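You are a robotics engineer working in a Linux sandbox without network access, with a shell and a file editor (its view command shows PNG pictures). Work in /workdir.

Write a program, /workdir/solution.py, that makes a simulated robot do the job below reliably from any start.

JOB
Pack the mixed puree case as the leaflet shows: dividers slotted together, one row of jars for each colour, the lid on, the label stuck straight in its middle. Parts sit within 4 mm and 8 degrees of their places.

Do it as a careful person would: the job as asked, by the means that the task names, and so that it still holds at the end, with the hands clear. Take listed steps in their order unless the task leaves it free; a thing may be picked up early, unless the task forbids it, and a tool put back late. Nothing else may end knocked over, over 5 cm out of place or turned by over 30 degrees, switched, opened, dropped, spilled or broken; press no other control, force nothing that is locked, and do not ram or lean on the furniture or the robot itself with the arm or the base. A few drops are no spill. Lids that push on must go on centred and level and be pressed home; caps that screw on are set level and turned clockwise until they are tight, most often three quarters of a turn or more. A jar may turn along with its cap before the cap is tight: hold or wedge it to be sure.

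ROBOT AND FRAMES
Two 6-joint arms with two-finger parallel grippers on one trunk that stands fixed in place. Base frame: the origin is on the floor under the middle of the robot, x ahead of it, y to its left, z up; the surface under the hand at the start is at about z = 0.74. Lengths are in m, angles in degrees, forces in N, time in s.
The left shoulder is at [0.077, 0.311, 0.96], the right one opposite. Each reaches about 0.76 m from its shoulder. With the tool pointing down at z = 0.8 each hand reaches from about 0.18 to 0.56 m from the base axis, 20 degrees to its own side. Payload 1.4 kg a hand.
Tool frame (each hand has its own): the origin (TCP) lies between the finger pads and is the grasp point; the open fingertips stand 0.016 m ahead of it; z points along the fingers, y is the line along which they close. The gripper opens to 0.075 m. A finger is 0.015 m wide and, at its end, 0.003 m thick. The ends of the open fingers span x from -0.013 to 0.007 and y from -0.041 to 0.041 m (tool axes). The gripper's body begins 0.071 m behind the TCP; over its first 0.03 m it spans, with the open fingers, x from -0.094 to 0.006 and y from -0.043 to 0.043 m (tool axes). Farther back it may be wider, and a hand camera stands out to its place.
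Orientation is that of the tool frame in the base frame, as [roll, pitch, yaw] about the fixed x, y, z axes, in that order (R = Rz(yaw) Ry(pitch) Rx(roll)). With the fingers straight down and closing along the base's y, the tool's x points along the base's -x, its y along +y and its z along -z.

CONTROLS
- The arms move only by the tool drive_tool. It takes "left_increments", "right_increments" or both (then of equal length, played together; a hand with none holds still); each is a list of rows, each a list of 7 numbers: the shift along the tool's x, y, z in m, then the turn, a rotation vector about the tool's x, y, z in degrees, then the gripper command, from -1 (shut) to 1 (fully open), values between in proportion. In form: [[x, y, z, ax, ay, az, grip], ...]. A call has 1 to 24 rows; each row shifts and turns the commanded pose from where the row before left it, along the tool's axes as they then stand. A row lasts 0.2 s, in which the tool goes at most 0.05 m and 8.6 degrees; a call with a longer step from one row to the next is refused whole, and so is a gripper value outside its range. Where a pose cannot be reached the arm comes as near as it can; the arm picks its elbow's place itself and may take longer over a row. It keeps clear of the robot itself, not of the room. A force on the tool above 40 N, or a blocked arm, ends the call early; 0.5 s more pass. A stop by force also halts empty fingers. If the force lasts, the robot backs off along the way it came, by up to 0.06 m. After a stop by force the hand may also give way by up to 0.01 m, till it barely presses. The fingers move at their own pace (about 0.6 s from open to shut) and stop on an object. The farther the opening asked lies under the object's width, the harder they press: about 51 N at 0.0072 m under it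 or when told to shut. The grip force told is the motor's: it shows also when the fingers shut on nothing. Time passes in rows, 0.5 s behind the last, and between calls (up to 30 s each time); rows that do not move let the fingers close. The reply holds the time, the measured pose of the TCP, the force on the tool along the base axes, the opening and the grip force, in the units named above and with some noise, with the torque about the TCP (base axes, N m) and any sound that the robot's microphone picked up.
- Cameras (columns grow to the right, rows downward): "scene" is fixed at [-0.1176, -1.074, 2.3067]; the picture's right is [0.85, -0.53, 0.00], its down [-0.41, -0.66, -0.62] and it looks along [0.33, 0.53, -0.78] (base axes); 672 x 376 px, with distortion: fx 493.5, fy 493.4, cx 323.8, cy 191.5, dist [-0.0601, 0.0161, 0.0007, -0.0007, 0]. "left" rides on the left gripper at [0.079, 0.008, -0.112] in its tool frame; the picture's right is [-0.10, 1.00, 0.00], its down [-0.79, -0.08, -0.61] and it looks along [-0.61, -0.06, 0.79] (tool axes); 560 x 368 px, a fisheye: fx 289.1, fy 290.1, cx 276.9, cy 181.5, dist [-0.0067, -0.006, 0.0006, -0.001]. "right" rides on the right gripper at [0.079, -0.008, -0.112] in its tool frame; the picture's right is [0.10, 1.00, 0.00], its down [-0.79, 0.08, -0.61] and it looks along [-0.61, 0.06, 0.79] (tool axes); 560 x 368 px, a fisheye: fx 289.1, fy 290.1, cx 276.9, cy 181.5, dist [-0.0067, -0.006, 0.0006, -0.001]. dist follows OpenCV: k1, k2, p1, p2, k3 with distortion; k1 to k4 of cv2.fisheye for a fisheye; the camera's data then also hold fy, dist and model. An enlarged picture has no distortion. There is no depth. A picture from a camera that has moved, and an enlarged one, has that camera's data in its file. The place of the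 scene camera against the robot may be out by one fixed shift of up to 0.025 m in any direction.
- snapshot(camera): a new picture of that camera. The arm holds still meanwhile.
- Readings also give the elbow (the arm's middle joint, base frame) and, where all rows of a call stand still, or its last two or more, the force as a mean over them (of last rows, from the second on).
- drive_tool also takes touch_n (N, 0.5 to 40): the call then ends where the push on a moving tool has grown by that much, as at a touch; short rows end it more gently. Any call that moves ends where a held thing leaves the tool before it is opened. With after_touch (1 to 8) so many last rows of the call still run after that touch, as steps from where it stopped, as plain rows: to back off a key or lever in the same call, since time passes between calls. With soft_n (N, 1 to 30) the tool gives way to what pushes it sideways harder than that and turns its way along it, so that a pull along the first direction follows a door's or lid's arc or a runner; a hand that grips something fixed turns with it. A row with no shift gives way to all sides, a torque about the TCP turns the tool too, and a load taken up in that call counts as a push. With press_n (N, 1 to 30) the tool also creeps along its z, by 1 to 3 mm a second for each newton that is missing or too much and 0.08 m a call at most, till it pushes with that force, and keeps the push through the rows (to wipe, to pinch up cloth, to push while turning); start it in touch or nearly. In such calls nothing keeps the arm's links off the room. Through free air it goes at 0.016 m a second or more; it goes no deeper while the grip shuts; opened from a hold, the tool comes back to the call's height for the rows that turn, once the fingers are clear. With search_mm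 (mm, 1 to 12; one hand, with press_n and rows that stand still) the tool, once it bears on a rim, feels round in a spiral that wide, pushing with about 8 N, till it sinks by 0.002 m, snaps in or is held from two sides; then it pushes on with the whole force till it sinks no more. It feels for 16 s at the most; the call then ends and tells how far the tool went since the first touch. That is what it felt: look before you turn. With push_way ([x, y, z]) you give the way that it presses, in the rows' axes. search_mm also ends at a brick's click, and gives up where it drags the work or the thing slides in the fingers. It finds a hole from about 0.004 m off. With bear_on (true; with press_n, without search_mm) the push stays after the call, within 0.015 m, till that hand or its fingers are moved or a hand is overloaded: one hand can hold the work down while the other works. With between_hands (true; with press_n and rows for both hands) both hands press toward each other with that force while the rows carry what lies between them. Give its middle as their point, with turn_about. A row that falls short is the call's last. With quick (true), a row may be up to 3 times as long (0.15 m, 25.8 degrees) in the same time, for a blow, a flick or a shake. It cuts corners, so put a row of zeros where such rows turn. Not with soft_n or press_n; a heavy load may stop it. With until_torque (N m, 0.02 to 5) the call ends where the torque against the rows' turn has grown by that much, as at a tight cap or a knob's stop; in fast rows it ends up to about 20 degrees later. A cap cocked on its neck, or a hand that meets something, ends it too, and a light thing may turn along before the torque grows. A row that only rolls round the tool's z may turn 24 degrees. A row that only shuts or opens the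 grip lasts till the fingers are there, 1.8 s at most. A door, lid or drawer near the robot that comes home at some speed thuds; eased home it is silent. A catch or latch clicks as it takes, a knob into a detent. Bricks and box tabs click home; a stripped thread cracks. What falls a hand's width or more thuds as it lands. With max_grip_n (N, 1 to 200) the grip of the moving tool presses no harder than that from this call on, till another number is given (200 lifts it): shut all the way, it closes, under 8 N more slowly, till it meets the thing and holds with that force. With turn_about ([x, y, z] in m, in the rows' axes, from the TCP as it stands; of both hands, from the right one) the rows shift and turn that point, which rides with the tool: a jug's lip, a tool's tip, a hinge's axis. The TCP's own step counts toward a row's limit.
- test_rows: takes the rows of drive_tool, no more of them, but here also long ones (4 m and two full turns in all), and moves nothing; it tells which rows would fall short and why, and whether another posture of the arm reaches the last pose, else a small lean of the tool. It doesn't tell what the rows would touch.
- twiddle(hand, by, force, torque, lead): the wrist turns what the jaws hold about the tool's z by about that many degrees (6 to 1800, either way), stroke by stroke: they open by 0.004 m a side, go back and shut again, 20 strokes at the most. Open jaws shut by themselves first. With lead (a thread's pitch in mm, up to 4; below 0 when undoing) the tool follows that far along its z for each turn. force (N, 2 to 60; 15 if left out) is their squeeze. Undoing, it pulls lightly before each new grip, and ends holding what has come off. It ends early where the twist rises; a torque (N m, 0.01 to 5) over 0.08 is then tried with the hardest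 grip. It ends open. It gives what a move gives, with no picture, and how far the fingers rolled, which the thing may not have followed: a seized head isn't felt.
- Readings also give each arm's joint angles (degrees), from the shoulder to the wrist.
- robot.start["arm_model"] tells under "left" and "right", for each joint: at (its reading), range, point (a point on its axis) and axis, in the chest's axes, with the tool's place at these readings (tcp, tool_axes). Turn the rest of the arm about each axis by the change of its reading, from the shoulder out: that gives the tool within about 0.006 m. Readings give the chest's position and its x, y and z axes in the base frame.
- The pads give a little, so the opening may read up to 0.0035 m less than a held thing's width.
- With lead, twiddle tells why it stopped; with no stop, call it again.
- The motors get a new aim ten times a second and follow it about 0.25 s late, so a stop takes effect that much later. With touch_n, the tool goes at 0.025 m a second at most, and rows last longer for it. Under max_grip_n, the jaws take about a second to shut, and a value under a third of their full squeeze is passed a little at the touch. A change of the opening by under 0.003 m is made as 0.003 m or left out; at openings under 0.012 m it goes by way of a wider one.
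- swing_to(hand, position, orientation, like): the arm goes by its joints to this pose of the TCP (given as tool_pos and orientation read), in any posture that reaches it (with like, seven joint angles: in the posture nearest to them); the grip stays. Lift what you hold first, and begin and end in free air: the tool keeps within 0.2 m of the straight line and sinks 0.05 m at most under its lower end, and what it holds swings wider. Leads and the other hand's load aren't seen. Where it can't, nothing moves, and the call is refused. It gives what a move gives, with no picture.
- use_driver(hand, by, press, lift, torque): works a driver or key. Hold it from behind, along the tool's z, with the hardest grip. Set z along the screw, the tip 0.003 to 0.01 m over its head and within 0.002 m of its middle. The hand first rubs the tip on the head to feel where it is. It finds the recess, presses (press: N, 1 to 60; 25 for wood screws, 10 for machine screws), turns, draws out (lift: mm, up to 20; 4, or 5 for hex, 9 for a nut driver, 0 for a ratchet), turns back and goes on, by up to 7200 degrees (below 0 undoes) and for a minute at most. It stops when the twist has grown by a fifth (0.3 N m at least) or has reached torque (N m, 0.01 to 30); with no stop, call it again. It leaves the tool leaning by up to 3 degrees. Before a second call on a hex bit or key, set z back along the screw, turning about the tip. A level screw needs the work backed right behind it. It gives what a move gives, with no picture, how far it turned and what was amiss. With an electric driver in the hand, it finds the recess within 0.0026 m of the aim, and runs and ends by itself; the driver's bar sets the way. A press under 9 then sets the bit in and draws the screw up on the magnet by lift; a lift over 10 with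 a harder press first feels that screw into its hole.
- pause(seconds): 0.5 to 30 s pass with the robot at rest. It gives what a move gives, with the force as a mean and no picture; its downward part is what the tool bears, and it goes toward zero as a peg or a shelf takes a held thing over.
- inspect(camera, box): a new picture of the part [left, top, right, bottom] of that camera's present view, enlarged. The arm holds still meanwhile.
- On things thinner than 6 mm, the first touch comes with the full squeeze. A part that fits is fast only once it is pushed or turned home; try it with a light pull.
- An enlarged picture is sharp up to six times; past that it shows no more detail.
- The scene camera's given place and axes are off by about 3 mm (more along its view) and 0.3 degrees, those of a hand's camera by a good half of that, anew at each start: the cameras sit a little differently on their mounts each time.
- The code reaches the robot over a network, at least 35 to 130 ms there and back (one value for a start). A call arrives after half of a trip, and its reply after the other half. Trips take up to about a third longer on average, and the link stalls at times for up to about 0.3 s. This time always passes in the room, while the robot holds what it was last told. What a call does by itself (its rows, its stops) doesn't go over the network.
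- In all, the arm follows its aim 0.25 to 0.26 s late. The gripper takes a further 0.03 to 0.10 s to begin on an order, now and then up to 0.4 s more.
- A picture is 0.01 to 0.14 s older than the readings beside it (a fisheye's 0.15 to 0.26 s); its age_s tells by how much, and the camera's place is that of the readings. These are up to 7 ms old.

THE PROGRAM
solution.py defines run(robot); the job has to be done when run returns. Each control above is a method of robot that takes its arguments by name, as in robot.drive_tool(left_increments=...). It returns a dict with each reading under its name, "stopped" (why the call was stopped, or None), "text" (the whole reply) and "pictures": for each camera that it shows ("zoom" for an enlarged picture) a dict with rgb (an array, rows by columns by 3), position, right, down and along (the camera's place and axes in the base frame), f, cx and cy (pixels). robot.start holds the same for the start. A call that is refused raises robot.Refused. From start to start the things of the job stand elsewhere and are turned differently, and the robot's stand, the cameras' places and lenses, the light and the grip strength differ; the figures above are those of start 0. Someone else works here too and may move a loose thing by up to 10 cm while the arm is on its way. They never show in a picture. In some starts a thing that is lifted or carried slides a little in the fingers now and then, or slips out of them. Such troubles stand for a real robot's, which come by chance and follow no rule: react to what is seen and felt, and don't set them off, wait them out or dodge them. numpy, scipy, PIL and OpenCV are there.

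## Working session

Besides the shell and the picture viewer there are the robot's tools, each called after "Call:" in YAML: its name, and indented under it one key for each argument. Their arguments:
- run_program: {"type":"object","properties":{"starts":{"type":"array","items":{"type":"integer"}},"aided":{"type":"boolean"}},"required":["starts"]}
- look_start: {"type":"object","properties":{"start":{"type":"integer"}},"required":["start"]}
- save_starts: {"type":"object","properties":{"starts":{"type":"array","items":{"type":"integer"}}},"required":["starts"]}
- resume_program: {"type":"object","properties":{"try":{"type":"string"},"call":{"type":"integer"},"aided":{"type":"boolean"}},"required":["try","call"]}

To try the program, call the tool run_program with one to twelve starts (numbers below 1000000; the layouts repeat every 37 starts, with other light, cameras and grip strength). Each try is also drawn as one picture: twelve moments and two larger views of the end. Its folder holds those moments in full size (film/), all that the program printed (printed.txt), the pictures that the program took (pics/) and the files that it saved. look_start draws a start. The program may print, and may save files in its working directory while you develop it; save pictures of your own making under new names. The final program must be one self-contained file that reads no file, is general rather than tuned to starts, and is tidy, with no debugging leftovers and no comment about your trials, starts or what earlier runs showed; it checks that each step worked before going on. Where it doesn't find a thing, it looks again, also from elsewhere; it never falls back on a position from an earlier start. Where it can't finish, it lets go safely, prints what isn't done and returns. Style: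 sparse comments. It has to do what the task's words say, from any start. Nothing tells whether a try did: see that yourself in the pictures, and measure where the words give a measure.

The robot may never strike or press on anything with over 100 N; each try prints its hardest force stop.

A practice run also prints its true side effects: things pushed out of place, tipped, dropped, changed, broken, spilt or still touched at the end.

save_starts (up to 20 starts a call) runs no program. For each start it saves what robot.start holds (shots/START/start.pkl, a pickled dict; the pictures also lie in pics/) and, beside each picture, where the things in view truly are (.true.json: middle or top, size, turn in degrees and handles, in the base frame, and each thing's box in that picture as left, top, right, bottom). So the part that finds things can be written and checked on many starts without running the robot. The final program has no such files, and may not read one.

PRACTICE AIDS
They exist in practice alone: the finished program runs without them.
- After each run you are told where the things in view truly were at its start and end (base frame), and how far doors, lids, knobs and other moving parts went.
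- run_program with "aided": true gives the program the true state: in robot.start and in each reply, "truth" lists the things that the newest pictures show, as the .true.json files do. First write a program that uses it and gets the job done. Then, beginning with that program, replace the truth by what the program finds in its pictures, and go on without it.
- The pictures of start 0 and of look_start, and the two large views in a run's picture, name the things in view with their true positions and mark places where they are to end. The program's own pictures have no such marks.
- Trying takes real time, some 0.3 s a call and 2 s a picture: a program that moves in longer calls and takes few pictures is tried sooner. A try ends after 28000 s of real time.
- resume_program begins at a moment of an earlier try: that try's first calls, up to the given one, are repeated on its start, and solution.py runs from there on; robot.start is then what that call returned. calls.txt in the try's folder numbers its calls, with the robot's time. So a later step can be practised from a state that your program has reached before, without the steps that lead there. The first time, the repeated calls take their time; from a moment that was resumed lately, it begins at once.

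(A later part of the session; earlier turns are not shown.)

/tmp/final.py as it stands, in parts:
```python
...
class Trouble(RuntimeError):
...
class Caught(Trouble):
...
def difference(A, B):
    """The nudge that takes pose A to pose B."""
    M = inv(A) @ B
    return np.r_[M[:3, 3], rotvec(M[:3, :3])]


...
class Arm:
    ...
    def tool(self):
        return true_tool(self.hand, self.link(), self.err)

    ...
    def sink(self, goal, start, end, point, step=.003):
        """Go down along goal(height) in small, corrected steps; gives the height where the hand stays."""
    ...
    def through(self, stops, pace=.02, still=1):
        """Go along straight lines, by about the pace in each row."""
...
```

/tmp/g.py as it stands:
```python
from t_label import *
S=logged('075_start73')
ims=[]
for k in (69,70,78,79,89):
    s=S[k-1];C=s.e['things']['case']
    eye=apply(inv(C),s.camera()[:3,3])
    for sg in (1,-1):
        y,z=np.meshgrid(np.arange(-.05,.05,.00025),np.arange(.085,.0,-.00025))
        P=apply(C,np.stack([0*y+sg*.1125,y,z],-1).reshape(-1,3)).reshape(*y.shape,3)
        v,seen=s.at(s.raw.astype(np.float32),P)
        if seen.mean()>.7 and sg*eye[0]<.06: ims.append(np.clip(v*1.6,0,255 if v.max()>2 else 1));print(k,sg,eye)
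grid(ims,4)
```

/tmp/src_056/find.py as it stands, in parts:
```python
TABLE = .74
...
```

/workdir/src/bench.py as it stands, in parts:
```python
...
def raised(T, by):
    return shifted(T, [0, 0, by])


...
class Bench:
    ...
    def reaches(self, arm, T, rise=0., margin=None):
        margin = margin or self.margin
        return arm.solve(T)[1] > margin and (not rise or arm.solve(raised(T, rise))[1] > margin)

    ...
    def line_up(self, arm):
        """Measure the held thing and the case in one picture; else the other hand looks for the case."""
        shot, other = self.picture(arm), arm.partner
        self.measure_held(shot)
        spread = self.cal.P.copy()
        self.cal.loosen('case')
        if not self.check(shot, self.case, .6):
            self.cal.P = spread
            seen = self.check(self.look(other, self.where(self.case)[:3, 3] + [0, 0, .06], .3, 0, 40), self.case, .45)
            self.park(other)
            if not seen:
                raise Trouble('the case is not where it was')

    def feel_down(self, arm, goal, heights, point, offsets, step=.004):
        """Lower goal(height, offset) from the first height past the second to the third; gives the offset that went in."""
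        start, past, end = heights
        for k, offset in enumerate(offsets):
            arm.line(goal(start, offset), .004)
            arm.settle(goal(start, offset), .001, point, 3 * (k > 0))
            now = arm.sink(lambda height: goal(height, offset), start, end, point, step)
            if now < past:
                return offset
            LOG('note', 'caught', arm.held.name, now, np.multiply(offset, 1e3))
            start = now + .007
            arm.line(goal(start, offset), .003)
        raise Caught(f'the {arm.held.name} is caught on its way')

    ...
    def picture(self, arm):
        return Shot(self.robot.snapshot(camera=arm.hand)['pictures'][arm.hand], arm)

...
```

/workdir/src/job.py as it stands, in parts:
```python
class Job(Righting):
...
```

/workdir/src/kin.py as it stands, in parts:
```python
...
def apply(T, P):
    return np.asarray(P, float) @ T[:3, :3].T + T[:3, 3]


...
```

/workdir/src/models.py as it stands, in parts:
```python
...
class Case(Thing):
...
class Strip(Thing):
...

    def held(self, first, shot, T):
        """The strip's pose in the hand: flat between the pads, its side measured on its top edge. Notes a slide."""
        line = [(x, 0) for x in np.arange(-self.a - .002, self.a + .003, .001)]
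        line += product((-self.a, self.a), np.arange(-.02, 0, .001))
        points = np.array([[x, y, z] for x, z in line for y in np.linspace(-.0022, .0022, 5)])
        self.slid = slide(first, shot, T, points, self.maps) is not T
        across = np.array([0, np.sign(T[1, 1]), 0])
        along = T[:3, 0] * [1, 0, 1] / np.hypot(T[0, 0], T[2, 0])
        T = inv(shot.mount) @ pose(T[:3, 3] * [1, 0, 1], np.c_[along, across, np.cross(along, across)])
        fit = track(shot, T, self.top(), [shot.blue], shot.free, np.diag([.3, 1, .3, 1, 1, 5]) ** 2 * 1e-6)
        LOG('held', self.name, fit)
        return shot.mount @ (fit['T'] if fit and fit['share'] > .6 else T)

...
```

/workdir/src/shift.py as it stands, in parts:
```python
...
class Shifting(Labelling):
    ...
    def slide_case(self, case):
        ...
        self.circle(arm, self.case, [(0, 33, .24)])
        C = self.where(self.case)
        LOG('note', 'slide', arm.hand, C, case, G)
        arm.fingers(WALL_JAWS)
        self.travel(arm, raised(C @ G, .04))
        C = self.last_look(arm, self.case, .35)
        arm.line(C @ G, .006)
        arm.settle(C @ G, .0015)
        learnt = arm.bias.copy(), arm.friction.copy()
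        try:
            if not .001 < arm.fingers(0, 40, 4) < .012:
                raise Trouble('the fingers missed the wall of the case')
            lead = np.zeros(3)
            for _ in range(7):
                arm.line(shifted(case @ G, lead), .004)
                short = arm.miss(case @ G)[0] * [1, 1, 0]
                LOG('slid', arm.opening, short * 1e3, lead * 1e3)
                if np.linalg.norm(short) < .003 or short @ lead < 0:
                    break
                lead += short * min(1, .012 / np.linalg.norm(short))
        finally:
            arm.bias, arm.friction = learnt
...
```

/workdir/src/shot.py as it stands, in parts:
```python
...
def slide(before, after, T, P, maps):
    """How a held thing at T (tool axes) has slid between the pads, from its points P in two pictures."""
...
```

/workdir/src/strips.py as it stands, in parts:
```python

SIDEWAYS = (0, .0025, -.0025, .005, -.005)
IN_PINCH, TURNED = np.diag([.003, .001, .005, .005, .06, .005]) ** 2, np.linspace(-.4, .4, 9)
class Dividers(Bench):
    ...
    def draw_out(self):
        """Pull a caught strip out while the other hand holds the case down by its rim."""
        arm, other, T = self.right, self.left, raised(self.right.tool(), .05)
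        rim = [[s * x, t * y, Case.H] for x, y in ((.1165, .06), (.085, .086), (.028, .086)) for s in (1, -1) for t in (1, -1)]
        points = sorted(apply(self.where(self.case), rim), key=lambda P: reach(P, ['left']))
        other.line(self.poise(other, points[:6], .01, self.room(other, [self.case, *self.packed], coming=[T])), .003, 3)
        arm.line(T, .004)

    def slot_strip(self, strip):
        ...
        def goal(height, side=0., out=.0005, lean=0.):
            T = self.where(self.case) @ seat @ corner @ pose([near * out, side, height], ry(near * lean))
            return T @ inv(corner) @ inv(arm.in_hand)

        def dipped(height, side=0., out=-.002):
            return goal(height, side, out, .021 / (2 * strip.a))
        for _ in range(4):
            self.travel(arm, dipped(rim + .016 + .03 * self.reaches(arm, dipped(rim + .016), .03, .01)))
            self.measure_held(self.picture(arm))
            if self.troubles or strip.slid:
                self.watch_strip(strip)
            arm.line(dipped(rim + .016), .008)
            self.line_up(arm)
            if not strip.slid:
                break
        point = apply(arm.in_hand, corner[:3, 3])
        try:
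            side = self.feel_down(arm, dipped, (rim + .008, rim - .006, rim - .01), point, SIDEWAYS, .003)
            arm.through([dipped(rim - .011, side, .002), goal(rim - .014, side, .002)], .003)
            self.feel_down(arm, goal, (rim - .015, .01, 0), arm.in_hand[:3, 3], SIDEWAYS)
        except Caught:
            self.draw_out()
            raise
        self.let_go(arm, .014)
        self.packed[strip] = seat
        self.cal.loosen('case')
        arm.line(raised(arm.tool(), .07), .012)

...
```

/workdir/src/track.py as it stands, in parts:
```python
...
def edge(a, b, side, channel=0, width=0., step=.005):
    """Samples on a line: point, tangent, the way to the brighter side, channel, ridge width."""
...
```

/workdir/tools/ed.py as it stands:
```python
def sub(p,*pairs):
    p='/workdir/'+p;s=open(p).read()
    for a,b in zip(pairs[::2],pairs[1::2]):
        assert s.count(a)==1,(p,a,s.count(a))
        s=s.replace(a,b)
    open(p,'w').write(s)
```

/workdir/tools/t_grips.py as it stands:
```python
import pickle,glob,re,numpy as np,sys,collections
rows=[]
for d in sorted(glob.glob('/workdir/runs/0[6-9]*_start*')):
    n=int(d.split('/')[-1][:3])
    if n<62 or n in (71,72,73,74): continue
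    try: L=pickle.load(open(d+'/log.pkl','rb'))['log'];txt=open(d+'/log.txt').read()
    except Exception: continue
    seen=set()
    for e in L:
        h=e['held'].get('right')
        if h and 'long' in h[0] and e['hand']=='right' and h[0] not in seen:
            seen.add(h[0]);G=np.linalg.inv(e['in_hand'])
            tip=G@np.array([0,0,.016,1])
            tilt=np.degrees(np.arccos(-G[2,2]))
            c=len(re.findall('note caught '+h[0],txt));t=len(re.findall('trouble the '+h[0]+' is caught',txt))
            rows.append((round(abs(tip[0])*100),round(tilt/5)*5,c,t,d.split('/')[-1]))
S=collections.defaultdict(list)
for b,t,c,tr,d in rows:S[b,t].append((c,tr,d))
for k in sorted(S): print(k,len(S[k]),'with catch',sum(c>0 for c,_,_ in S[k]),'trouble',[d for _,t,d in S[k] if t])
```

View /tmp/m.png

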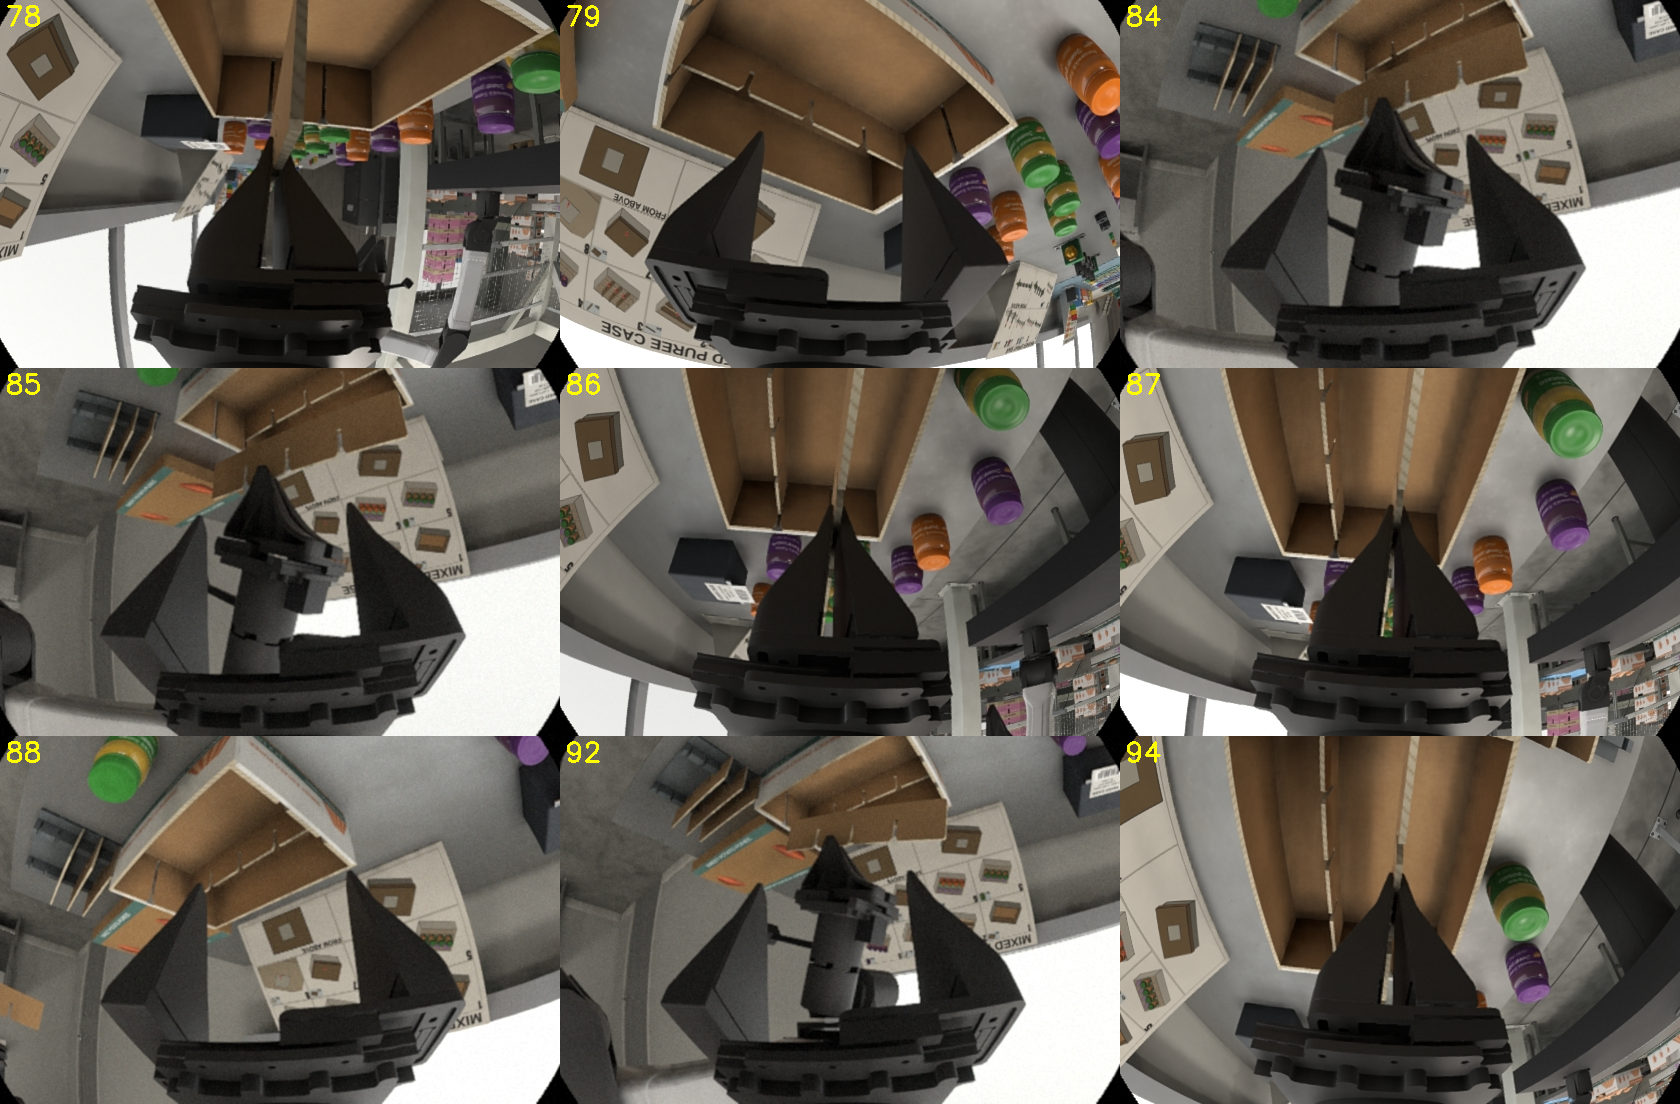

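```bash
cd /workdir/tools; cp /tmp/g.py t_groove.py; python t_groove.py
```

```text
69 1 [-0.079  0.14   0.282]
70 1 [-0.119  0.09   0.232]
78 1 [-0.18  -0.035  0.154]
89 -1 [0.082 0.19  0.194]
```

View /tmp/m.png

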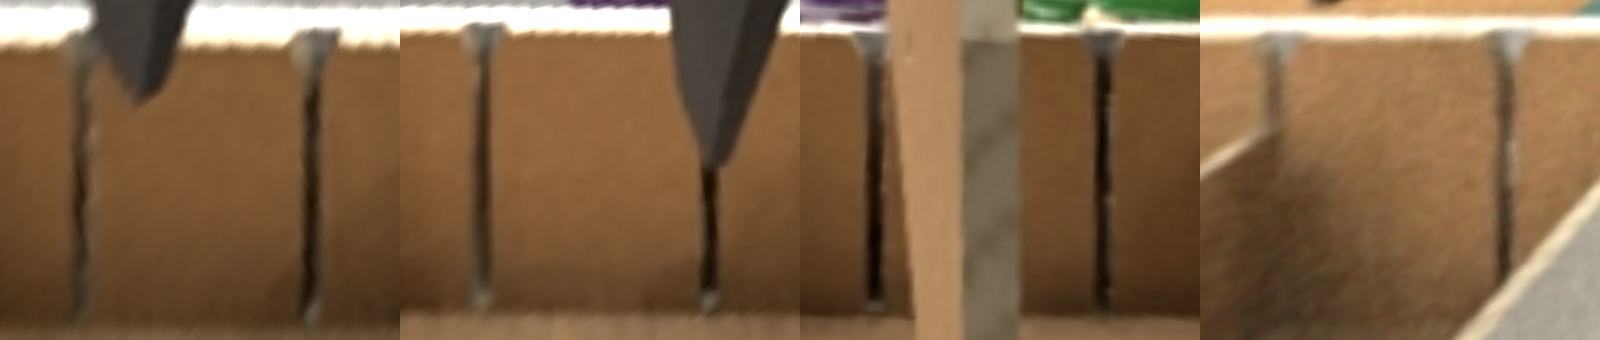

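```bash
cd /workdir; sed -n 126,130p src/shot.py; grep -n "feel_down\|\.came" src/*.py | grep -v "^src/x" | cut -c1-200; cat src/xl.py; cd tools; sed -i 's/^for k in sorted(S).*/for k in sorted(S): print(k,len(S[k]),[(d,c) for c,_,d in S[k] if c or k!=(2,15)])/' t_grips.py; python t_grips.py
```

```text
    if match.max() < .35:
        return None
    return move(*best) @ T if match.max() > match[0] + .04 else T
src/arm.py:74:        self.held = self.in_hand = self.came = self.first = self.partner = None
src/bench.py:152:    def feel_down(self, arm, goal, heights, point, offsets, step=.004):
src/bench.py:172:        free, *way = arm.came
src/bench.py:252:        T = arm.came[-1] if arm.held in (self.lid, self.label) else self.post(arm, *WIDE[0])
src/bench.py:311:            fit = fit_thing(shot, thing, inv(shot.camera()) @ T, ROUGH) if value > thing.likely else None
src/bench.py:400:        fits = [fit_thing(shot, model, inv(shot.camera()) @ arm.tool() @ T, seen_from(T, spread)) for T in guesses]
src/bench.py:404:            arm.in_hand = inv(arm.tool()) @ shot.camera() @ fit['T']
src/bench.py:418:                    near = sorted(shots, key=lambda s: np.linalg.norm(s.camera()[:2, 3] - p))
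src/jars.py:85:        W, eye = self.where(jar), shot.camera()[:3, 3]
src/jars.py:112:        arm.came = [raised(T, .04), T, raised(T, .09)]
src/jars.py:125:                self.feel_down(arm, goal, (.08, .066, .063), arm.in_hand[:3, 3], offsets + .002 * inward)
src/jars.py:126:                self.feel_down(arm, goal, (.06, max(drop + .003, .018), drop), arm.in_hand[:3, 3], offsets - .001 * inward)
src/label.py:98:        arm.came = [backed(W @ G, .035), W @ G, raised(W @ G, .06)]
src/label.py:99:        arm.line(arm.came[-1], .006)
src/lid.py:133:        arm.held, arm.in_hand, arm.came = self.lid, inv(on_skirt(*grip)), [beside] + path
src/lid.py:192:            fit = fit_thing(shot, self.lid, inv(shot.camera()) @ raised(self.where(self.lid), .006), spread)
src/lid.py:195:                L = shot.camera() @ fit['T']
src/models.py:73:        fit = track(shot, inv(shot.camera()) @ T, self.top(), [shot.blue], shot.free, cov)
src/models.py:107:        d = log - np.median(sample(log, shot.project(apply(inv(shot.camera()), self.patch))), 0)
src/models.py:188:        fit = track(shot, inv(shot.camera()) @ T, E, self.maps(shot), shot.free, spread, .12, 1.5, 1.2)
src/models.py:244:        E = E[~room.hides(shot.camera()[:3, 3], apply(shot.camera() @ T, E[:, :3]))]
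src/models.py:259:        eye = shot.camera()[:3, 3]
src/right.py:168:        arm.came = [H @ BEHIND, H, raised(H, .07)]
src/shot.py:56:        P = apply(inv(self.camera()), balls[:, :3])
src/shot.py:71:        uv, seen = self.in_sight(apply(inv(self.camera()), P))
src/stray.py:21:        P = apply(inv(shot.camera()) @ T, rings)
src/stray.py:37:    ray = unit(middles - shot.camera()[:3, 3])
src/stray.py:49:    views = sorted(views, key=lambda view: np.linalg.norm(view[0].camera()[:3, 3] - place))[:6]
src/strips.py:59:        arm.came = [raised(T, .04), T, raised(T, rise)]
src/strips.py:106:            side = self.feel_down(arm, dipped, (rim + .008, rim - .006, rim - .01), point, SIDEWAYS, .003)
src/strips.py:108:            self.feel_down(arm, goal, (rim - .015, .01, 0), arm.in_hand[:3, 3], SIDEWAYS)


_next = Job.next_step
def next_step(self):
    if any(s not in self.packed for s in self.strips): return _next(self)
    return self.stick_label if self.closed else self.close_case
Job.next_step = next_step
_inspect = Labelling.inspect_label
def inspect_label(self):
    if _inspect(self) is not None: raise SystemError('label done')
Labelling.inspect_label = inspect_label
(2, 5) 2 [('062_start81', 0), ('068_start118', 0)]
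(2, 15) 109 [('063_start20', 1), ('063_start24', 3), ('064_start57', 5), ('066_start62', 1), ('075_start124', 1), ('075_start70', 1)]
(2, 20) 3 [('062_start77', 1), ('070_start30', 0), ('075_start68', 0)]
(2, 30) 1 [('068_start116', 0)]
(2, 35) 3 [('062_start79', 0), ('066_start111', 0), ('070_start36', 25)]
(2, 40) 3 [('063_start22', 1), ('064_start89', 0), ('068_start122', 0)]
(2, 45) 1 [('062_start85', 0)]
(3, 15) 6 [('066_start113', 1), ('066_start114', 5), ('068_start122', 0), ('075_start67', 0), ('075_start73', 15), ('076_start73', 1)]
(3, 20) 1 [('062_start85', 1)]
(3, 25) 2 [('064_start90', 0), ('075_start72', 0)]
(3, 40) 2 [('064_start59', 0), ('066_start96', 0)]
(3, 45) 1 [('075_start73', 1)]
```

```bash
cd /workdir/tools; cat > /tmp/e.py <<'E'
from ed import sub
sub('src/bench.py', """            now = arm.sink(lambda height: goal(height, offset), start, end, point, step)
            if now < past:
                return offset
""", """            learnt = arm.bias.copy(), arm.friction.copy()
            now = arm.sink(lambda height: goal(height, offset), start, end, point, step)
            if now < past:
                return offset
            arm.bias, arm.friction = learnt
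""", """            if not seen:
                raise Trouble('the case is not where it was')
""", """            if not seen:
                raise Trouble('the case is not where it was')
        return shot
""")
sub('src/models.py', """    def held(self, first, shot, T):
        \"\"\"The strip's pose in the hand: flat between the pads, its side measured on its top edge. Notes a slide.\"\"\"
        line = [(x, 0) for x in np.arange(-self.a - .002, self.a + .003, .001)]
        line += product((-self.a, self.a), np.arange(-.02, 0, .001))
        points = np.array([[x, y, z] for x, z in line for y in np.linspace(-.0022, .0022, 5)])
        self.slid = slide(first, shot, T, points, self.maps) is not T
""", """    def after_slide(self, first, shot, T):
        line = [(x, 0) for x in np.arange(-self.a - .002, self.a + .003, .001)]
        line += product((-self.a, self.a), np.arange(-.02, 0, .001))
        return slide(first, shot, T, np.array([[x, y, z] for x, z in line for y in np.linspace(-.0022, .0022, 5)]), self.maps)

    def held(self, first, shot, T):
        \"\"\"The strip's pose in the hand: flat between the pads, its side measured on its top edge. Notes a slide.\"\"\"
        self.slid = self.after_slide(first, shot, T) is not T
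""")
sub('src/strips.py', """        arm, other, T = self.right, self.left, raised(self.right.tool(), .05)
""", """        arm, other = self.right, self.left
        depth = TABLE + Case.H + arm.held.h - (arm.tool() @ arm.in_hand)[2, 3]
        T = raised(arm.tool(), next((r for r in depth + np.array([.045, .03]) if self.reaches(arm, arm.tool(), r, .005)), depth + .015))
""", """            return goal(height, side, out, .021 / (2 * strip.a))
""", """            return goal(height, side, out, .021 / (2 * strip.a))

        def levelled(height, side):
            rise = max(0, height - rim + .011)
            return goal(height - rise, side, .002, rise / (2 * strip.a))
""", """            self.line_up(arm)
""", """            above = self.line_up(arm)
""", """        point = apply(arm.in_hand, corner[:3, 3])
        try:
            side = self.feel_down(arm, dipped, (rim + .008, rim - .006, rim - .01), point, SIDEWAYS, .003)
            arm.through([dipped(rim - .011, side, .002), goal(rim - .014, side, .002)], .003)
            self.feel_down(arm, goal, (rim - .015, .01, 0), arm.in_hand[:3, 3], SIDEWAYS)
""", """        near_end, far_end = apply(arm.in_hand, corner[:3, 3] * [[1, 1, 1], [-1, 1, 1]])
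        try:
            side = self.feel_down(arm, dipped, (rim + .008, rim - .006, rim - .01), near_end, SIDEWAYS, .003)
            side = self.feel_down(arm, levelled, (rim + .01, rim - .016, rim - .021), far_end, side + SIDEWAYS)
            T = strip.after_slide(above, self.picture(arm), arm.in_hand)
            if T is not None and abs(difference(arm.in_hand, T)[4]) > .06:
                raise Caught(f'one end of the {strip.name} is caught')
            self.feel_down(arm, goal, (rim - .022, .01, 0), arm.in_hand[:3, 3], SIDEWAYS)
""", "SIDEWAYS = (0, .0025, -.0025, .005, -.005)", "SIDEWAYS = np.array([0, .0025, -.0025, .005, -.005])",
"def dipped(height, side=0., out=-.002):\n            return goal(height, side, out,", "def dipped(height, side=0.):\n            return goal(height, side, -.002,",
"side = self.feel_down(arm, levelled", "self.feel_down(arm, levelled")
E
PYTHONPATH=. python /tmp/e.py; cat > ../src/xw.py <<'E'


_next = Job.next_step
def next_step(self):
    if all(s in self.packed for s in self.strips) and not self.strays and not self.left.held: raise SystemError('strips done')
    return _next(self)
Job.next_step = next_step
E
./b.sh xw; sed -n '/def draw_out/,/def seated/p' ../src/strips.py
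```

```text
ok
    def draw_out(self):
        """Pull a caught strip out while the other hand holds the case down by its rim."""
        arm, other = self.right, self.left
        depth = TABLE + Case.H + arm.held.h - (arm.tool() @ arm.in_hand)[2, 3]
        T = raised(arm.tool(), next((r for r in depth + np.array([.045, .03]) if self.reaches(arm, arm.tool(), r, .005)), depth + .015))
        rim = [[s * x, t * y, Case.H] for x, y in ((.1165, .06), (.085, .086), (.028, .086)) for s in (1, -1) for t in (1, -1)]
        points = sorted(apply(self.where(self.case), rim), key=lambda P: reach(P, ['left']))
        other.line(self.poise(other, points[:6], .01, self.room(other, [self.case, *self.packed], coming=[T])), .003, 3)
        arm.line(T, .004)

    def slot_strip(self, strip):
        """Dip the near end in, move it to its wall, then level the strip and lower it."""
        arm, rim = self.right, self.case.H - self.case.FLOOR
        seat = max((self.seat(strip) @ F for F in (pose(), HALF_TURN)),
                   key=lambda T: arm.solve(raised(self.where(self.case) @ T @ inv(self.strip_grip), .05))[1])
        near = np.sign(self.strip_grip[0, 0])
        corner = pose([near * strip.a, 0, -strip.h])

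        def goal(height, side=0., out=.0005, lean=0.):
            T = self.where(self.case) @ seat @ corner @ pose([near * out, side, height], ry(near * lean))
            return T @ inv(corner) @ inv(arm.in_hand)

        def dipped(height, side=0.):
            return goal(height, side, -.002, .021 / (2 * strip.a))

        def levelled(height, side):
            rise = max(0, height - rim + .011)
            return goal(height - rise, side, .002, rise / (2 * strip.a))
        for _ in range(4):
            self.travel(arm, dipped(rim + .016 + .03 * self.reaches(arm, dipped(rim + .016), .03, .01)))
            self.measure_held(self.picture(arm))
            if self.troubles or strip.slid:
                self.watch_strip(strip)
            arm.line(dipped(rim + .016), .008)
            above = self.line_up(arm)
            if not strip.slid:
                break
        near_end, far_end = apply(arm.in_hand, corner[:3, 3] * [[1, 1, 1], [-1, 1, 1]])
        try:
            side = self.feel_down(arm, dipped, (rim + .008, rim - .006, rim - .01), near_end, SIDEWAYS, .003)
            self.feel_down(arm, levelled, (rim + .01, rim - .016, rim - .021), far_end, side + SIDEWAYS)
            T = strip.after_slide(above, self.picture(arm), arm.in_hand)
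            if T is not None and abs(difference(arm.in_hand, T)[4]) > .06:
                raise Caught(f'one end of the {strip.name} is caught')
            self.feel_down(arm, goal, (rim - .022, .01, 0), arm.in_hand[:3, 3], SIDEWAYS)
        except Caught:
            self.draw_out()
            raise
        self.let_go(arm, .014)
        self.packed[strip] = seat
        self.cal.loosen('case')
        arm.line(raised(arm.tool(), .07), .012)

    def seated(self, strip):
```

Call:
run_program:
  starts: [73,36,114,57,113,85,24,147,184,59]

```text
start 73: the program ran to its end; ended at 748 s after 525 calls; force stops 0; side effects: none; picture: runs/077_start73/film.png
truly, at the start (base frame, m): puree case middle [0.578, -0.075, 0.777], turned -90.0 degrees; long divider strip middle [0.354, -0.326, 0.772], turned -84.0 degrees; long divider strip middle [0.383, -0.323, 0.772], turned -84.0 degrees; short divider strip middle [0.413, -0.319, 0.773], turned -84.0 degrees; short divider strip middle [0.443, -0.316, 0.773], turned -84.0 degrees; short divider strip middle [0.473, -0.313, 0.773], turned -84.0 degrees; puree jar middle [0.651, 0.407, 0.774], turned -66.0 degrees; puree jar middle [0.58, 0.309, 0.774], turned -178.0 degrees; puree jar middle [0.377, 0.129, 0.774], turned -66.0 degrees; puree jar middle [0.541, 0.098, 0.774], turned 167.0 degrees; puree jar middle [0.482, 0.183, 0.774], turned -91.0 degrees; puree jar middle [0.654, 0.096, 0.774], turned 19.0 degrees; puree jar middle [0.485, 0.306, 0.774], turned 146.0 degrees; puree jar middle [0.403, -0.108, 0.774], turned -109.0 degrees; puree jar middle [0.382, 0.464, 0.774], turned -148.0 degrees; puree jar middle [0.387, 0.216, 0.774], turned -51.0 degrees
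truly, at the end (base frame, m): puree case middle [0.545, -0.044, 0.777], turned -97.0 degrees; long divider strip middle [0.572, -0.048, 0.77], turned 83.0 degrees; long divider strip middle [0.516, -0.042, 0.77], turned 83.0 degrees; short divider strip middle [0.537, -0.102, 0.769], turned -7.0 degrees; short divider strip middle [0.544, -0.045, 0.769], turned -7.0 degrees; short divider strip middle [0.551, 0.012, 0.769], turned -7.0 degrees; puree jar middle [0.651, 0.407, 0.774], turned -66.0 degrees; puree jar middle [0.58, 0.309, 0.774], turned -178.0 degrees; puree jar middle [0.377, 0.129, 0.774], turned -66.0 degrees; puree jar middle [0.384, 0.326, 0.774], turned -165.0 degrees; puree jar middle [0.482, 0.183, 0.774], turned -91.0 degrees; puree jar middle [0.513, 0.4, 0.774], turned 51.0 degrees; puree jar middle [0.485, 0.306, 0.774], turned 146.0 degrees; puree jar middle [0.403, -0.108, 0.774], turned -109.0 degrees; puree jar middle [0.382, 0.464, 0.774], turned -148.0 degrees; puree jar middle [0.387, 0.216, 0.774], turned -51.0 degrees
SystemError: strips done

start 36: the program ran to its end; ended at 687 s after 458 calls; force stops 0; side effects: none; picture: runs/077_start36/film.png
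truly, at the start (base frame, m): puree case middle [0.578, -0.074, 0.777], turned -90.0 degrees; long divider strip middle [0.354, -0.326, 0.772], turned -84.0 degrees; long divider strip middle [0.384, -0.323, 0.772], turned -84.0 degrees; short divider strip middle [0.413, -0.319, 0.773], turned -84.0 degrees; short divider strip middle [0.443, -0.316, 0.773], turned -84.0 degrees; short divider strip middle [0.473, -0.312, 0.773], turned -84.0 degrees; puree jar middle [0.651, 0.408, 0.774], turned -66.0 degrees; puree jar middle [0.58, 0.309, 0.774], turned -178.0 degrees; puree jar middle [0.377, 0.129, 0.774], turned -65.0 degrees; puree jar middle [0.54, 0.098, 0.774], turned 167.0 degrees; puree jar middle [0.482, 0.184, 0.774], turned -91.0 degrees; puree jar middle [0.654, 0.096, 0.774], turned 19.0 degrees; puree jar middle [0.485, 0.306, 0.774], turned 146.0 degrees; puree jar middle [0.403, -0.108, 0.774], turned -109.0 degrees; puree jar middle [0.382, 0.464, 0.774], turned -148.0 degrees; puree jar middle [0.387, 0.216, 0.774], turned -51.0 degrees
truly, at the end (base frame, m): puree case middle [0.549, -0.04, 0.777], turned -98.0 degrees; long divider strip middle [0.576, -0.045, 0.77], turned 82.0 degrees; long divider strip middle [0.52, -0.036, 0.77], turned 83.0 degrees; short divider strip middle [0.541, -0.097, 0.769], turned -8.0 degrees; short divider strip middle [0.549, -0.04, 0.769], turned -8.0 degrees; short divider strip middle [0.555, 0.015, 0.769], turned -9.0 degrees; puree jar middle [0.651, 0.408, 0.774], turned -66.0 degrees; puree jar middle [0.58, 0.309, 0.774], turned -178.0 degrees; puree jar middle [0.377, 0.129, 0.774], turned -65.0 degrees; puree jar middle [0.387, 0.325, 0.774], turned -166.0 degrees; puree jar middle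 [0.482, 0.184, 0.774], turned -91.0 degrees; puree jar middle [0.51, 0.399, 0.774], turned 52.0 degrees; puree jar middle [0.485, 0.306, 0.774], turned 146.0 degrees; puree jar middle [0.403, -0.108, 0.774], turned -109.0 degrees; puree jar middle [0.382, 0.464, 0.774], turned -148.0 degrees; puree jar middle [0.387, 0.216, 0.774], turned -51.0 degrees
SystemError: strips done

start 114: the program ran to its end; ended at 645 s after 447 calls; force stops 0; side effects: none; picture: runs/077_start114/film.png
truly, at the start (base frame, m): puree case middle [0.563, -0.067, 0.777], turned -2.0 degrees; long divider strip middle [0.34, -0.339, 0.772], turned -96.0 degrees; long divider strip middle [0.37, -0.343, 0.772], turned -96.0 degrees; short divider strip middle [0.399, -0.346, 0.773], turned -96.0 degrees; short divider strip middle [0.429, -0.349, 0.773], turned -96.0 degrees; short divider strip middle [0.459, -0.353, 0.773], turned -96.0 degrees; puree jar middle [0.552, 0.256, 0.774], turned -74.0 degrees; puree jar middle [0.528, 0.348, 0.774], turned 146.0 degrees; puree jar middle [0.365, -0.15, 0.774], turned 87.0 degrees; puree jar middle [0.44, 0.12, 0.774], turned -116.0 degrees; puree jar middle [0.477, 0.255, 0.774], turned -97.0 degrees; puree jar middle [0.628, 0.085, 0.774], turned 175.0 degrees; puree jar middle [0.528, 0.099, 0.774], turned 21.0 degrees; puree jar middle [0.417, 0.501, 0.774], turned 139.0 degrees; puree jar middle [0.626, 0.173, 0.774], turned -121.0 degrees; puree jar middle [0.353, 0.219, 0.774], turned -79.0 degrees
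truly, at the end (base frame, m): puree case middle [0.525, -0.075, 0.777], turned -19.0 degrees; long divider strip middle [0.517, -0.102, 0.77], turned -19.0 degrees; long divider strip middle [0.535, -0.048, 0.77], turned -19.0 degrees; short divider strip middle [0.472, -0.057, 0.769], turned 71.0 degrees; short divider strip middle [0.526, -0.075, 0.769], turned 71.0 degrees; short divider strip middle [0.58, -0.093, 0.769], turned 72.0 degrees; puree jar middle [0.552, 0.256, 0.774], turned -74.0 degrees; puree jar middle [0.528, 0.348, 0.774], turned 146.0 degrees; puree jar middle [0.431, 0.374, 0.774], turned 159.0 degrees; puree jar middle [0.44, 0.12, 0.774], turned -116.0 degrees; puree jar middle [0.477, 0.255, 0.774], turned -97.0 degrees; puree jar middle [0.628, 0.085, 0.774], turned 175.0 degrees; puree jar middle [0.528, 0.099, 0.774], turned 21.0 degrees; puree jar middle [0.417, 0.501, 0.774], turned 139.0 degrees; puree jar middle [0.626, 0.173, 0.774], turned -121.0 degrees; puree jar middle [0.353, 0.219, 0.774], turned -79.0 degrees
SystemError: strips done

start 57: the program ran to its end; ended at 668 s after 433 calls; force stops 0; side effects: none; picture: runs/077_start57/film.png
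truly, at the start (base frame, m): puree case middle [0.482, -0.04, 0.777], turned -101.0 degrees; long divider strip middle [0.423, -0.306, 0.772], turned -102.0 degrees; long divider strip middle [0.452, -0.312, 0.772], turned -102.0 degrees; short divider strip middle [0.481, -0.318, 0.773], turned -102.0 degrees; short divider strip middle [0.511, -0.324, 0.773], turned -102.0 degrees; short divider strip middle [0.54, -0.33, 0.773], turned -102.0 degrees; puree jar middle [0.545, 0.521, 0.774], turned 83.0 degrees; puree jar middle [0.71, 0.104, 0.774], turned 57.0 degrees; puree jar middle [0.466, 0.515, 0.774], turned 91.0 degrees; puree jar middle [0.721, -0.01, 0.774], turned -9.0 degrees; puree jar middle [0.392, 0.433, 0.774], turned -84.0 degrees; puree jar middle [0.515, 0.185, 0.774], turned 70.0 degrees; puree jar middle [0.669, 0.487, 0.774], turned -86.0 degrees; puree jar middle [0.421, 0.164, 0.774], turned -159.0 degrees; puree jar middle [0.572, 0.396, 0.774], turned -75.0 degrees; puree jar middle [0.511, 0.297, 0.774], turned 89.0 degrees
truly, at the end (base frame, m): puree case middle [0.463, -0.02, 0.777], turned -102.0 degrees; long divider strip middle [0.49, -0.027, 0.77], turned -102.0 degrees; long divider strip middle [0.434, -0.015, 0.77], turned -102.0 degrees; short divider strip middle [0.451, -0.077, 0.769], turned 168.0 degrees; short divider strip middle [0.463, -0.021, 0.769], turned 168.0 degrees; short divider strip middle [0.473, 0.034, 0.769], turned 167.0 degrees; puree jar middle [0.545, 0.521, 0.774], turned 83.0 degrees; puree jar middle [0.71, 0.104, 0.774], turned 57.0 degrees; puree jar middle [0.466, 0.515, 0.774], turned 91.0 degrees; puree jar middle [0.721, -0.01, 0.774], turned -9.0 degrees; puree jar middle [0.392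, 0.433, 0.774], turned -84.0 degrees; puree jar middle [0.515, 0.185, 0.774], turned 70.0 degrees; puree jar middle [0.669, 0.487, 0.774], turned -86.0 degrees; puree jar middle [0.421, 0.164, 0.774], turned -159.0 degrees; puree jar middle [0.572, 0.396, 0.774], turned -75.0 degrees; puree jar middle [0.511, 0.297, 0.774], turned 89.0 degrees
SystemError: strips done

start 113: the program ran to its end; ended at 448 s after 326 calls; force stops 0; side effects: none; picture: runs/077_start113/film.png
truly, at the start (base frame, m): puree case middle [0.474, -0.023, 0.777], turned -94.0 degrees; long divider strip middle [0.353, -0.337, 0.772], turned -102.0 degrees; long divider strip middle [0.382, -0.344, 0.772], turned -102.0 degrees; short divider strip middle [0.412, -0.35, 0.773], turned -102.0 degrees; short divider strip middle [0.441, -0.356, 0.773], turned -102.0 degrees; short divider strip middle [0.47, -0.362, 0.773], turned -102.0 degrees; puree jar middle [0.483, 0.519, 0.774], turned -169.0 degrees; puree jar middle [0.653, 0.126, 0.774], turned 127.0 degrees; puree jar middle [0.416, 0.231, 0.774], turned -89.0 degrees; puree jar middle [0.543, 0.311, 0.774], turned -117.0 degrees; puree jar middle [0.411, 0.437, 0.774], turned -169.0 degrees; puree jar middle [0.655, 0.216, 0.774], turned -61.0 degrees; puree jar middle [0.504, 0.225, 0.774], turned -111.0 degrees; puree jar middle [0.385, 0.151, 0.774], turned 161.0 degrees; puree jar middle [0.534, 0.404, 0.774], turned -42.0 degrees; puree jar middle [0.669, 0.506, 0.774], turned 80.0 degrees
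truly, at the end (base frame, m): puree case middle [0.471, -0.028, 0.777], turned -94.0 degrees; long divider strip middle [0.5, -0.03, 0.77], turned -94.0 degrees; long divider strip middle [0.443, -0.025, 0.77], turned -94.0 degrees; short divider strip middle [0.467, -0.084, 0.769], turned 176.0 degrees; short divider strip middle [0.472, -0.027, 0.769], turned 176.0 degrees; short divider strip middle [0.476, 0.029, 0.769], turned 175.0 degrees; puree jar middle [0.483, 0.519, 0.774], turned -169.0 degrees; puree jar middle [0.653, 0.126, 0.774], turned 127.0 degrees; puree jar middle [0.416, 0.231, 0.774], turned -89.0 degrees; puree jar middle [0.543, 0.311, 0.774], turned -117.0 degrees; puree jar middle [0.411, 0.437, 0.774], turned -169.0 degrees; puree jar middle [0.655, 0.216, 0.774], turned -61.0 degrees; puree jar middle [0.504, 0.225, 0.774], turned -111.0 degrees; puree jar middle [0.385, 0.151, 0.774], turned 161.0 degrees; puree jar middle [0.534, 0.404, 0.774], turned -42.0 degrees; puree jar middle [0.669, 0.506, 0.774], turned 80.0 degrees
SystemError: strips done

start 85: the program ran to its end; ended at 517 s after 352 calls; force stops 0; side effects: none; picture: runs/077_start85/film.png
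truly, at the start (base frame, m): puree case middle [0.537, -0.153, 0.777], turned -96.0 degrees; long divider strip middle [0.33, -0.409, 0.772], turned -94.0 degrees; long divider strip middle [0.36, -0.41, 0.772], turned -94.0 degrees; short divider strip middle [0.39, -0.412, 0.773], turned -94.0 degrees; short divider strip middle [0.42, -0.414, 0.773], turned -94.0 degrees; short divider strip middle [0.45, -0.416, 0.773], turned -94.0 degrees; puree jar middle [0.44, 0.421, 0.774], turned -98.0 degrees; puree jar middle [0.432, 0.172, 0.774], turned -35.0 degrees; puree jar middle [0.305, 0.1, 0.774], turned 175.0 degrees; puree jar middle [0.513, 0.069, 0.774], turned 133.0 degrees; puree jar middle [0.344, 0.349, 0.774], turned 124.0 degrees; puree jar middle [0.604, 0.104, 0.774], turned -146.0 degrees; puree jar middle [0.402, 0.043, 0.774], turned 29.0 degrees; puree jar middle [0.351, -0.109, 0.774], turned 8.0 degrees; puree jar middle [0.496, 0.284, 0.774], turned -45.0 degrees; puree jar middle [0.312, 0.186, 0.774], turned -96.0 degrees
truly, at the end (base frame, m): puree case middle [0.493, -0.156, 0.777], turned -81.0 degrees; long divider strip middle [0.522, -0.15, 0.77], turned 99.0 degrees; long divider strip middle [0.465, -0.159, 0.77], turned 99.0 degrees; short divider strip middle [0.502, -0.211, 0.769], turned 9.0 degrees; short divider strip middle [0.494, -0.155, 0.769], turned 8.0 degrees; short divider strip middle [0.485, -0.098, 0.769], turned 9.0 degrees; puree jar middle [0.44, 0.421, 0.774], turned -98.0 degrees; puree jar middle [0.432, 0.172, 0.774], turned -35.0 degrees; puree jar middle [0.305, 0.1, 0.774], turned 175.0 degrees; puree jar middle [0.513, 0.069, 0.774], turned 133.0 degrees; puree jar middle [0.344, 0.349,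 0.774], turned 124.0 degrees; puree jar middle [0.604, 0.104, 0.774], turned -146.0 degrees; puree jar middle [0.402, 0.043, 0.774], turned 29.0 degrees; puree jar middle [0.351, -0.109, 0.774], turned 8.0 degrees; puree jar middle [0.496, 0.284, 0.774], turned -45.0 degrees; puree jar middle [0.312, 0.186, 0.774], turned -96.0 degrees
SystemError: strips done

start 24: the program ran to its end; ended at 492 s after 328 calls; force stops 0; side effects: none; picture: runs/077_start24/film.png
truly, at the start (base frame, m): puree case middle [0.34, -0.186, 0.777], turned -94.0 degrees; long divider strip middle [0.277, -0.454, 0.772], turned -95.0 degrees; long divider strip middle [0.307, -0.456, 0.772], turned -95.0 degrees; short divider strip middle [0.337, -0.459, 0.773], turned -95.0 degrees; short divider strip middle [0.367, -0.461, 0.773], turned -95.0 degrees; short divider strip middle [0.397, -0.464, 0.773], turned -95.0 degrees; puree jar middle [0.454, 0.363, 0.774], turned -80.0 degrees; puree jar middle [0.57, -0.035, 0.774], turned 25.0 degrees; puree jar middle [0.403, 0.251, 0.774], turned -156.0 degrees; puree jar middle [0.352, 0.009, 0.774], turned -121.0 degrees; puree jar middle [0.244, 0.244, 0.774], turned -107.0 degrees; puree jar middle [0.457, 0.163, 0.774], turned -17.0 degrees; puree jar middle [0.55, 0.07, 0.774], turned 166.0 degrees; puree jar middle [0.264, 0.079, 0.774], turned -28.0 degrees; puree jar middle [0.25, 0.37, 0.774], turned -113.0 degrees; puree jar middle [0.347, 0.103, 0.774], turned 96.0 degrees
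truly, at the end (base frame, m): puree case middle [0.366, -0.187, 0.777], turned -71.0 degrees; long divider strip middle [0.394, -0.179, 0.77], turned -71.0 degrees; long divider strip middle [0.34, -0.197, 0.77], turned -71.0 degrees; short divider strip middle [0.385, -0.242, 0.769], turned 19.0 degrees; short divider strip middle [0.367, -0.188, 0.769], turned 19.0 degrees; short divider strip middle [0.35, -0.134, 0.769], turned 19.0 degrees; puree jar middle [0.454, 0.363, 0.774], turned -80.0 degrees; puree jar middle [0.57, -0.035, 0.774], turned 25.0 degrees; puree jar middle [0.403, 0.251, 0.774], turned -156.0 degrees; puree jar middle [0.352, 0.009, 0.774], turned -121.0 degrees; puree jar middle [0.244, 0.244, 0.774], turned -107.0 degrees; puree jar middle [0.457, 0.163, 0.774], turned -17.0 degrees; puree jar middle [0.55, 0.07, 0.774], turned 166.0 degrees; puree jar middle [0.264, 0.079, 0.774], turned -28.0 degrees; puree jar middle [0.25, 0.37, 0.774], turned -113.0 degrees; puree jar middle [0.347, 0.103, 0.774], turned 96.0 degrees
SystemError: strips done

start 147: the program ran to its end; ended at 940 s after 656 calls; force stops 0; side effects: none; picture: runs/077_start147/film.png
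truly, at the start (base frame, m): puree case middle [0.578, -0.074, 0.777], turned -90.0 degrees; long divider strip middle [0.354, -0.326, 0.772], turned -84.0 degrees; long divider strip middle [0.384, -0.323, 0.772], turned -84.0 degrees; short divider strip middle [0.413, -0.319, 0.773], turned -84.0 degrees; short divider strip middle [0.443, -0.316, 0.773], turned -84.0 degrees; short divider strip middle [0.473, -0.312, 0.773], turned -84.0 degrees; puree jar middle [0.651, 0.408, 0.774], turned -66.0 degrees; puree jar middle [0.58, 0.309, 0.774], turned -178.0 degrees; puree jar middle [0.377, 0.129, 0.774], turned -65.0 degrees; puree jar middle [0.54, 0.098, 0.774], turned 167.0 degrees; puree jar middle [0.482, 0.184, 0.774], turned -91.0 degrees; puree jar middle [0.654, 0.096, 0.774], turned 19.0 degrees; puree jar middle [0.485, 0.306, 0.774], turned 146.0 degrees; puree jar middle [0.403, -0.108, 0.774], turned -109.0 degrees; puree jar middle [0.382, 0.464, 0.774], turned -148.0 degrees; puree jar middle [0.387, 0.216, 0.774], turned -51.0 degrees
truly, at the end (base frame, m): puree case middle [0.543, -0.057, 0.777], turned -96.0 degrees; long divider strip middle [0.57, -0.059, 0.77], turned 84.0 degrees; long divider strip middle [0.514, -0.053, 0.77], turned 84.0 degrees; short divider strip middle [0.537, -0.113, 0.769], turned -6.0 degrees; short divider strip middle [0.543, -0.056, 0.769], turned -7.0 degrees; short divider strip middle [0.547, 0.0, 0.769], turned -6.0 degrees; puree jar middle [0.651, 0.408, 0.774], turned -66.0 degrees; puree jar middle [0.58, 0.309, 0.774], turned -178.0 degrees; puree jar middle [0.377, 0.129, 0.774], turned -65.0 degrees; puree jar middle [0.385, 0.325, 0.774], turned -169.0 degrees; puree jar middle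 [0.482, 0.184, 0.774], turned -91.0 degrees; puree jar middle [0.511, 0.402, 0.774], turned 55.0 degrees; puree jar middle [0.485, 0.306, 0.774], turned 146.0 degrees; puree jar middle [0.403, -0.108, 0.774], turned -109.0 degrees; puree jar middle [0.382, 0.464, 0.774], turned -148.0 degrees; puree jar middle [0.387, 0.216, 0.774], turned -51.0 degrees
SystemError: strips done

start 184: the program ran to its end; ended at 1595 s after 1093 calls; force stops 0; side effects: none; picture: runs/077_start184/film.png
truly, at the start (base frame, m): puree case middle [0.578, -0.074, 0.777], turned -90.0 degrees; long divider strip middle [0.354, -0.326, 0.772], turned -84.0 degrees; long divider strip middle [0.384, -0.323, 0.772], turned -84.0 degrees; short divider strip middle [0.413, -0.319, 0.773], turned -84.0 degrees; short divider strip middle [0.443, -0.316, 0.773], turned -84.0 degrees; short divider strip middle [0.473, -0.312, 0.773], turned -84.0 degrees; puree jar middle [0.651, 0.408, 0.774], turned -66.0 degrees; puree jar middle [0.58, 0.309, 0.774], turned -178.0 degrees; puree jar middle [0.377, 0.129, 0.774], turned -65.0 degrees; puree jar middle [0.54, 0.098, 0.774], turned 167.0 degrees; puree jar middle [0.482, 0.184, 0.774], turned -91.0 degrees; puree jar middle [0.654, 0.096, 0.774], turned 19.0 degrees; puree jar middle [0.485, 0.306, 0.774], turned 146.0 degrees; puree jar middle [0.403, -0.108, 0.774], turned -109.0 degrees; puree jar middle [0.382, 0.464, 0.774], turned -148.0 degrees; puree jar middle [0.387, 0.216, 0.774], turned -51.0 degrees
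truly, at the end (base frame, m): puree case middle [0.519, -0.055, 0.777], turned -89.0 degrees; long divider strip middle [0.547, -0.055, 0.77], turned 91.0 degrees; long divider strip middle [0.49, -0.055, 0.77], turned 92.0 degrees; short divider strip middle [0.52, -0.112, 0.769], turned -1.0 degrees; short divider strip middle [0.519, -0.055, 0.769], turned 0.0 degrees; short divider strip middle [0.516, 0.002, 0.769], turned 1.0 degrees; puree jar middle [0.651, 0.408, 0.774], turned -66.0 degrees; puree jar middle [0.58, 0.309, 0.774], turned -178.0 degrees; puree jar middle [0.377, 0.129, 0.774], turned -65.0 degrees; puree jar middle [0.388, 0.325, 0.774], turned -166.0 degrees; puree jar middle [0.482, 0.184, 0.774], turned -91.0 degrees; puree jar middle [0.514, 0.402, 0.774], turned 73.0 degrees; puree jar middle [0.485, 0.306, 0.774], turned 146.0 degrees; puree jar middle [0.358, -0.074, 0.774], turned -111.0 degrees; puree jar middle [0.382, 0.464, 0.774], turned -148.0 degrees; puree jar middle [0.387, 0.216, 0.774], turned -51.0 degrees
SystemError: strips done

start 59: the program ran to its end; ended at 644 s after 428 calls; force stops 0; side effects: none; picture: runs/077_start59/film.png
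truly, at the start (base frame, m): puree case middle [0.447, -0.12, 0.777], turned -90.0 degrees; long divider strip middle [0.299, -0.397, 0.772], turned -89.0 degrees; long divider strip middle [0.329, -0.396, 0.772], turned -89.0 degrees; short divider strip middle [0.359, -0.395, 0.773], turned -89.0 degrees; short divider strip middle [0.389, -0.395, 0.773], turned -89.0 degrees; short divider strip middle [0.419, -0.394, 0.773], turned -89.0 degrees; puree jar middle [0.369, 0.323, 0.774], turned 16.0 degrees; puree jar middle [0.375, 0.113, 0.774], turned 15.0 degrees; puree jar middle [0.494, 0.246, 0.774], turned -176.0 degrees; puree jar middle [0.307, 0.031, 0.774], turned 156.0 degrees; puree jar middle [0.284, 0.314, 0.774], turned 44.0 degrees; puree jar middle [0.593, 0.058, 0.774], turned -72.0 degrees; puree jar middle [0.383, 0.235, 0.774], turned 135.0 degrees; puree jar middle [0.583, -0.121, 0.774], turned 99.0 degrees; puree jar middle [0.578, 0.408, 0.774], turned -176.0 degrees; puree jar middle [0.288, 0.184, 0.774], turned -24.0 degrees
truly, at the end (base frame, m): puree case middle [0.566, -0.148, 0.777], turned -105.0 degrees; long divider strip middle [0.594, -0.156, 0.77], turned 75.0 degrees; long divider strip middle [0.539, -0.14, 0.77], turned 75.0 degrees; short divider strip middle [0.552, -0.203, 0.769], turned -15.0 degrees; short divider strip middle [0.567, -0.148, 0.769], turned -16.0 degrees; short divider strip middle [0.581, -0.093, 0.769], turned -16.0 degrees; puree jar middle [0.369, 0.323, 0.774], turned 16.0 degrees; puree jar middle [0.375, 0.113, 0.774], turned 15.0 degrees; puree jar middle [0.494, 0.246, 0.774], turned -176.0 degrees; puree jar middle [0.307, 0.031, 0.774], turned 156.0 degrees; puree jar middle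 [0.284, 0.314, 0.774], turned 44.0 degrees; puree jar middle [0.593, 0.058, 0.774], turned -72.0 degrees; puree jar middle [0.383, 0.235, 0.774], turned 135.0 degrees; puree jar middle [0.505, 0.349, 0.774], turned 114.0 degrees; puree jar middle [0.578, 0.408, 0.774], turned -176.0 degrees; puree jar middle [0.299, -0.142, 0.774], turned 106.0 degrees
SystemError: strips done
```

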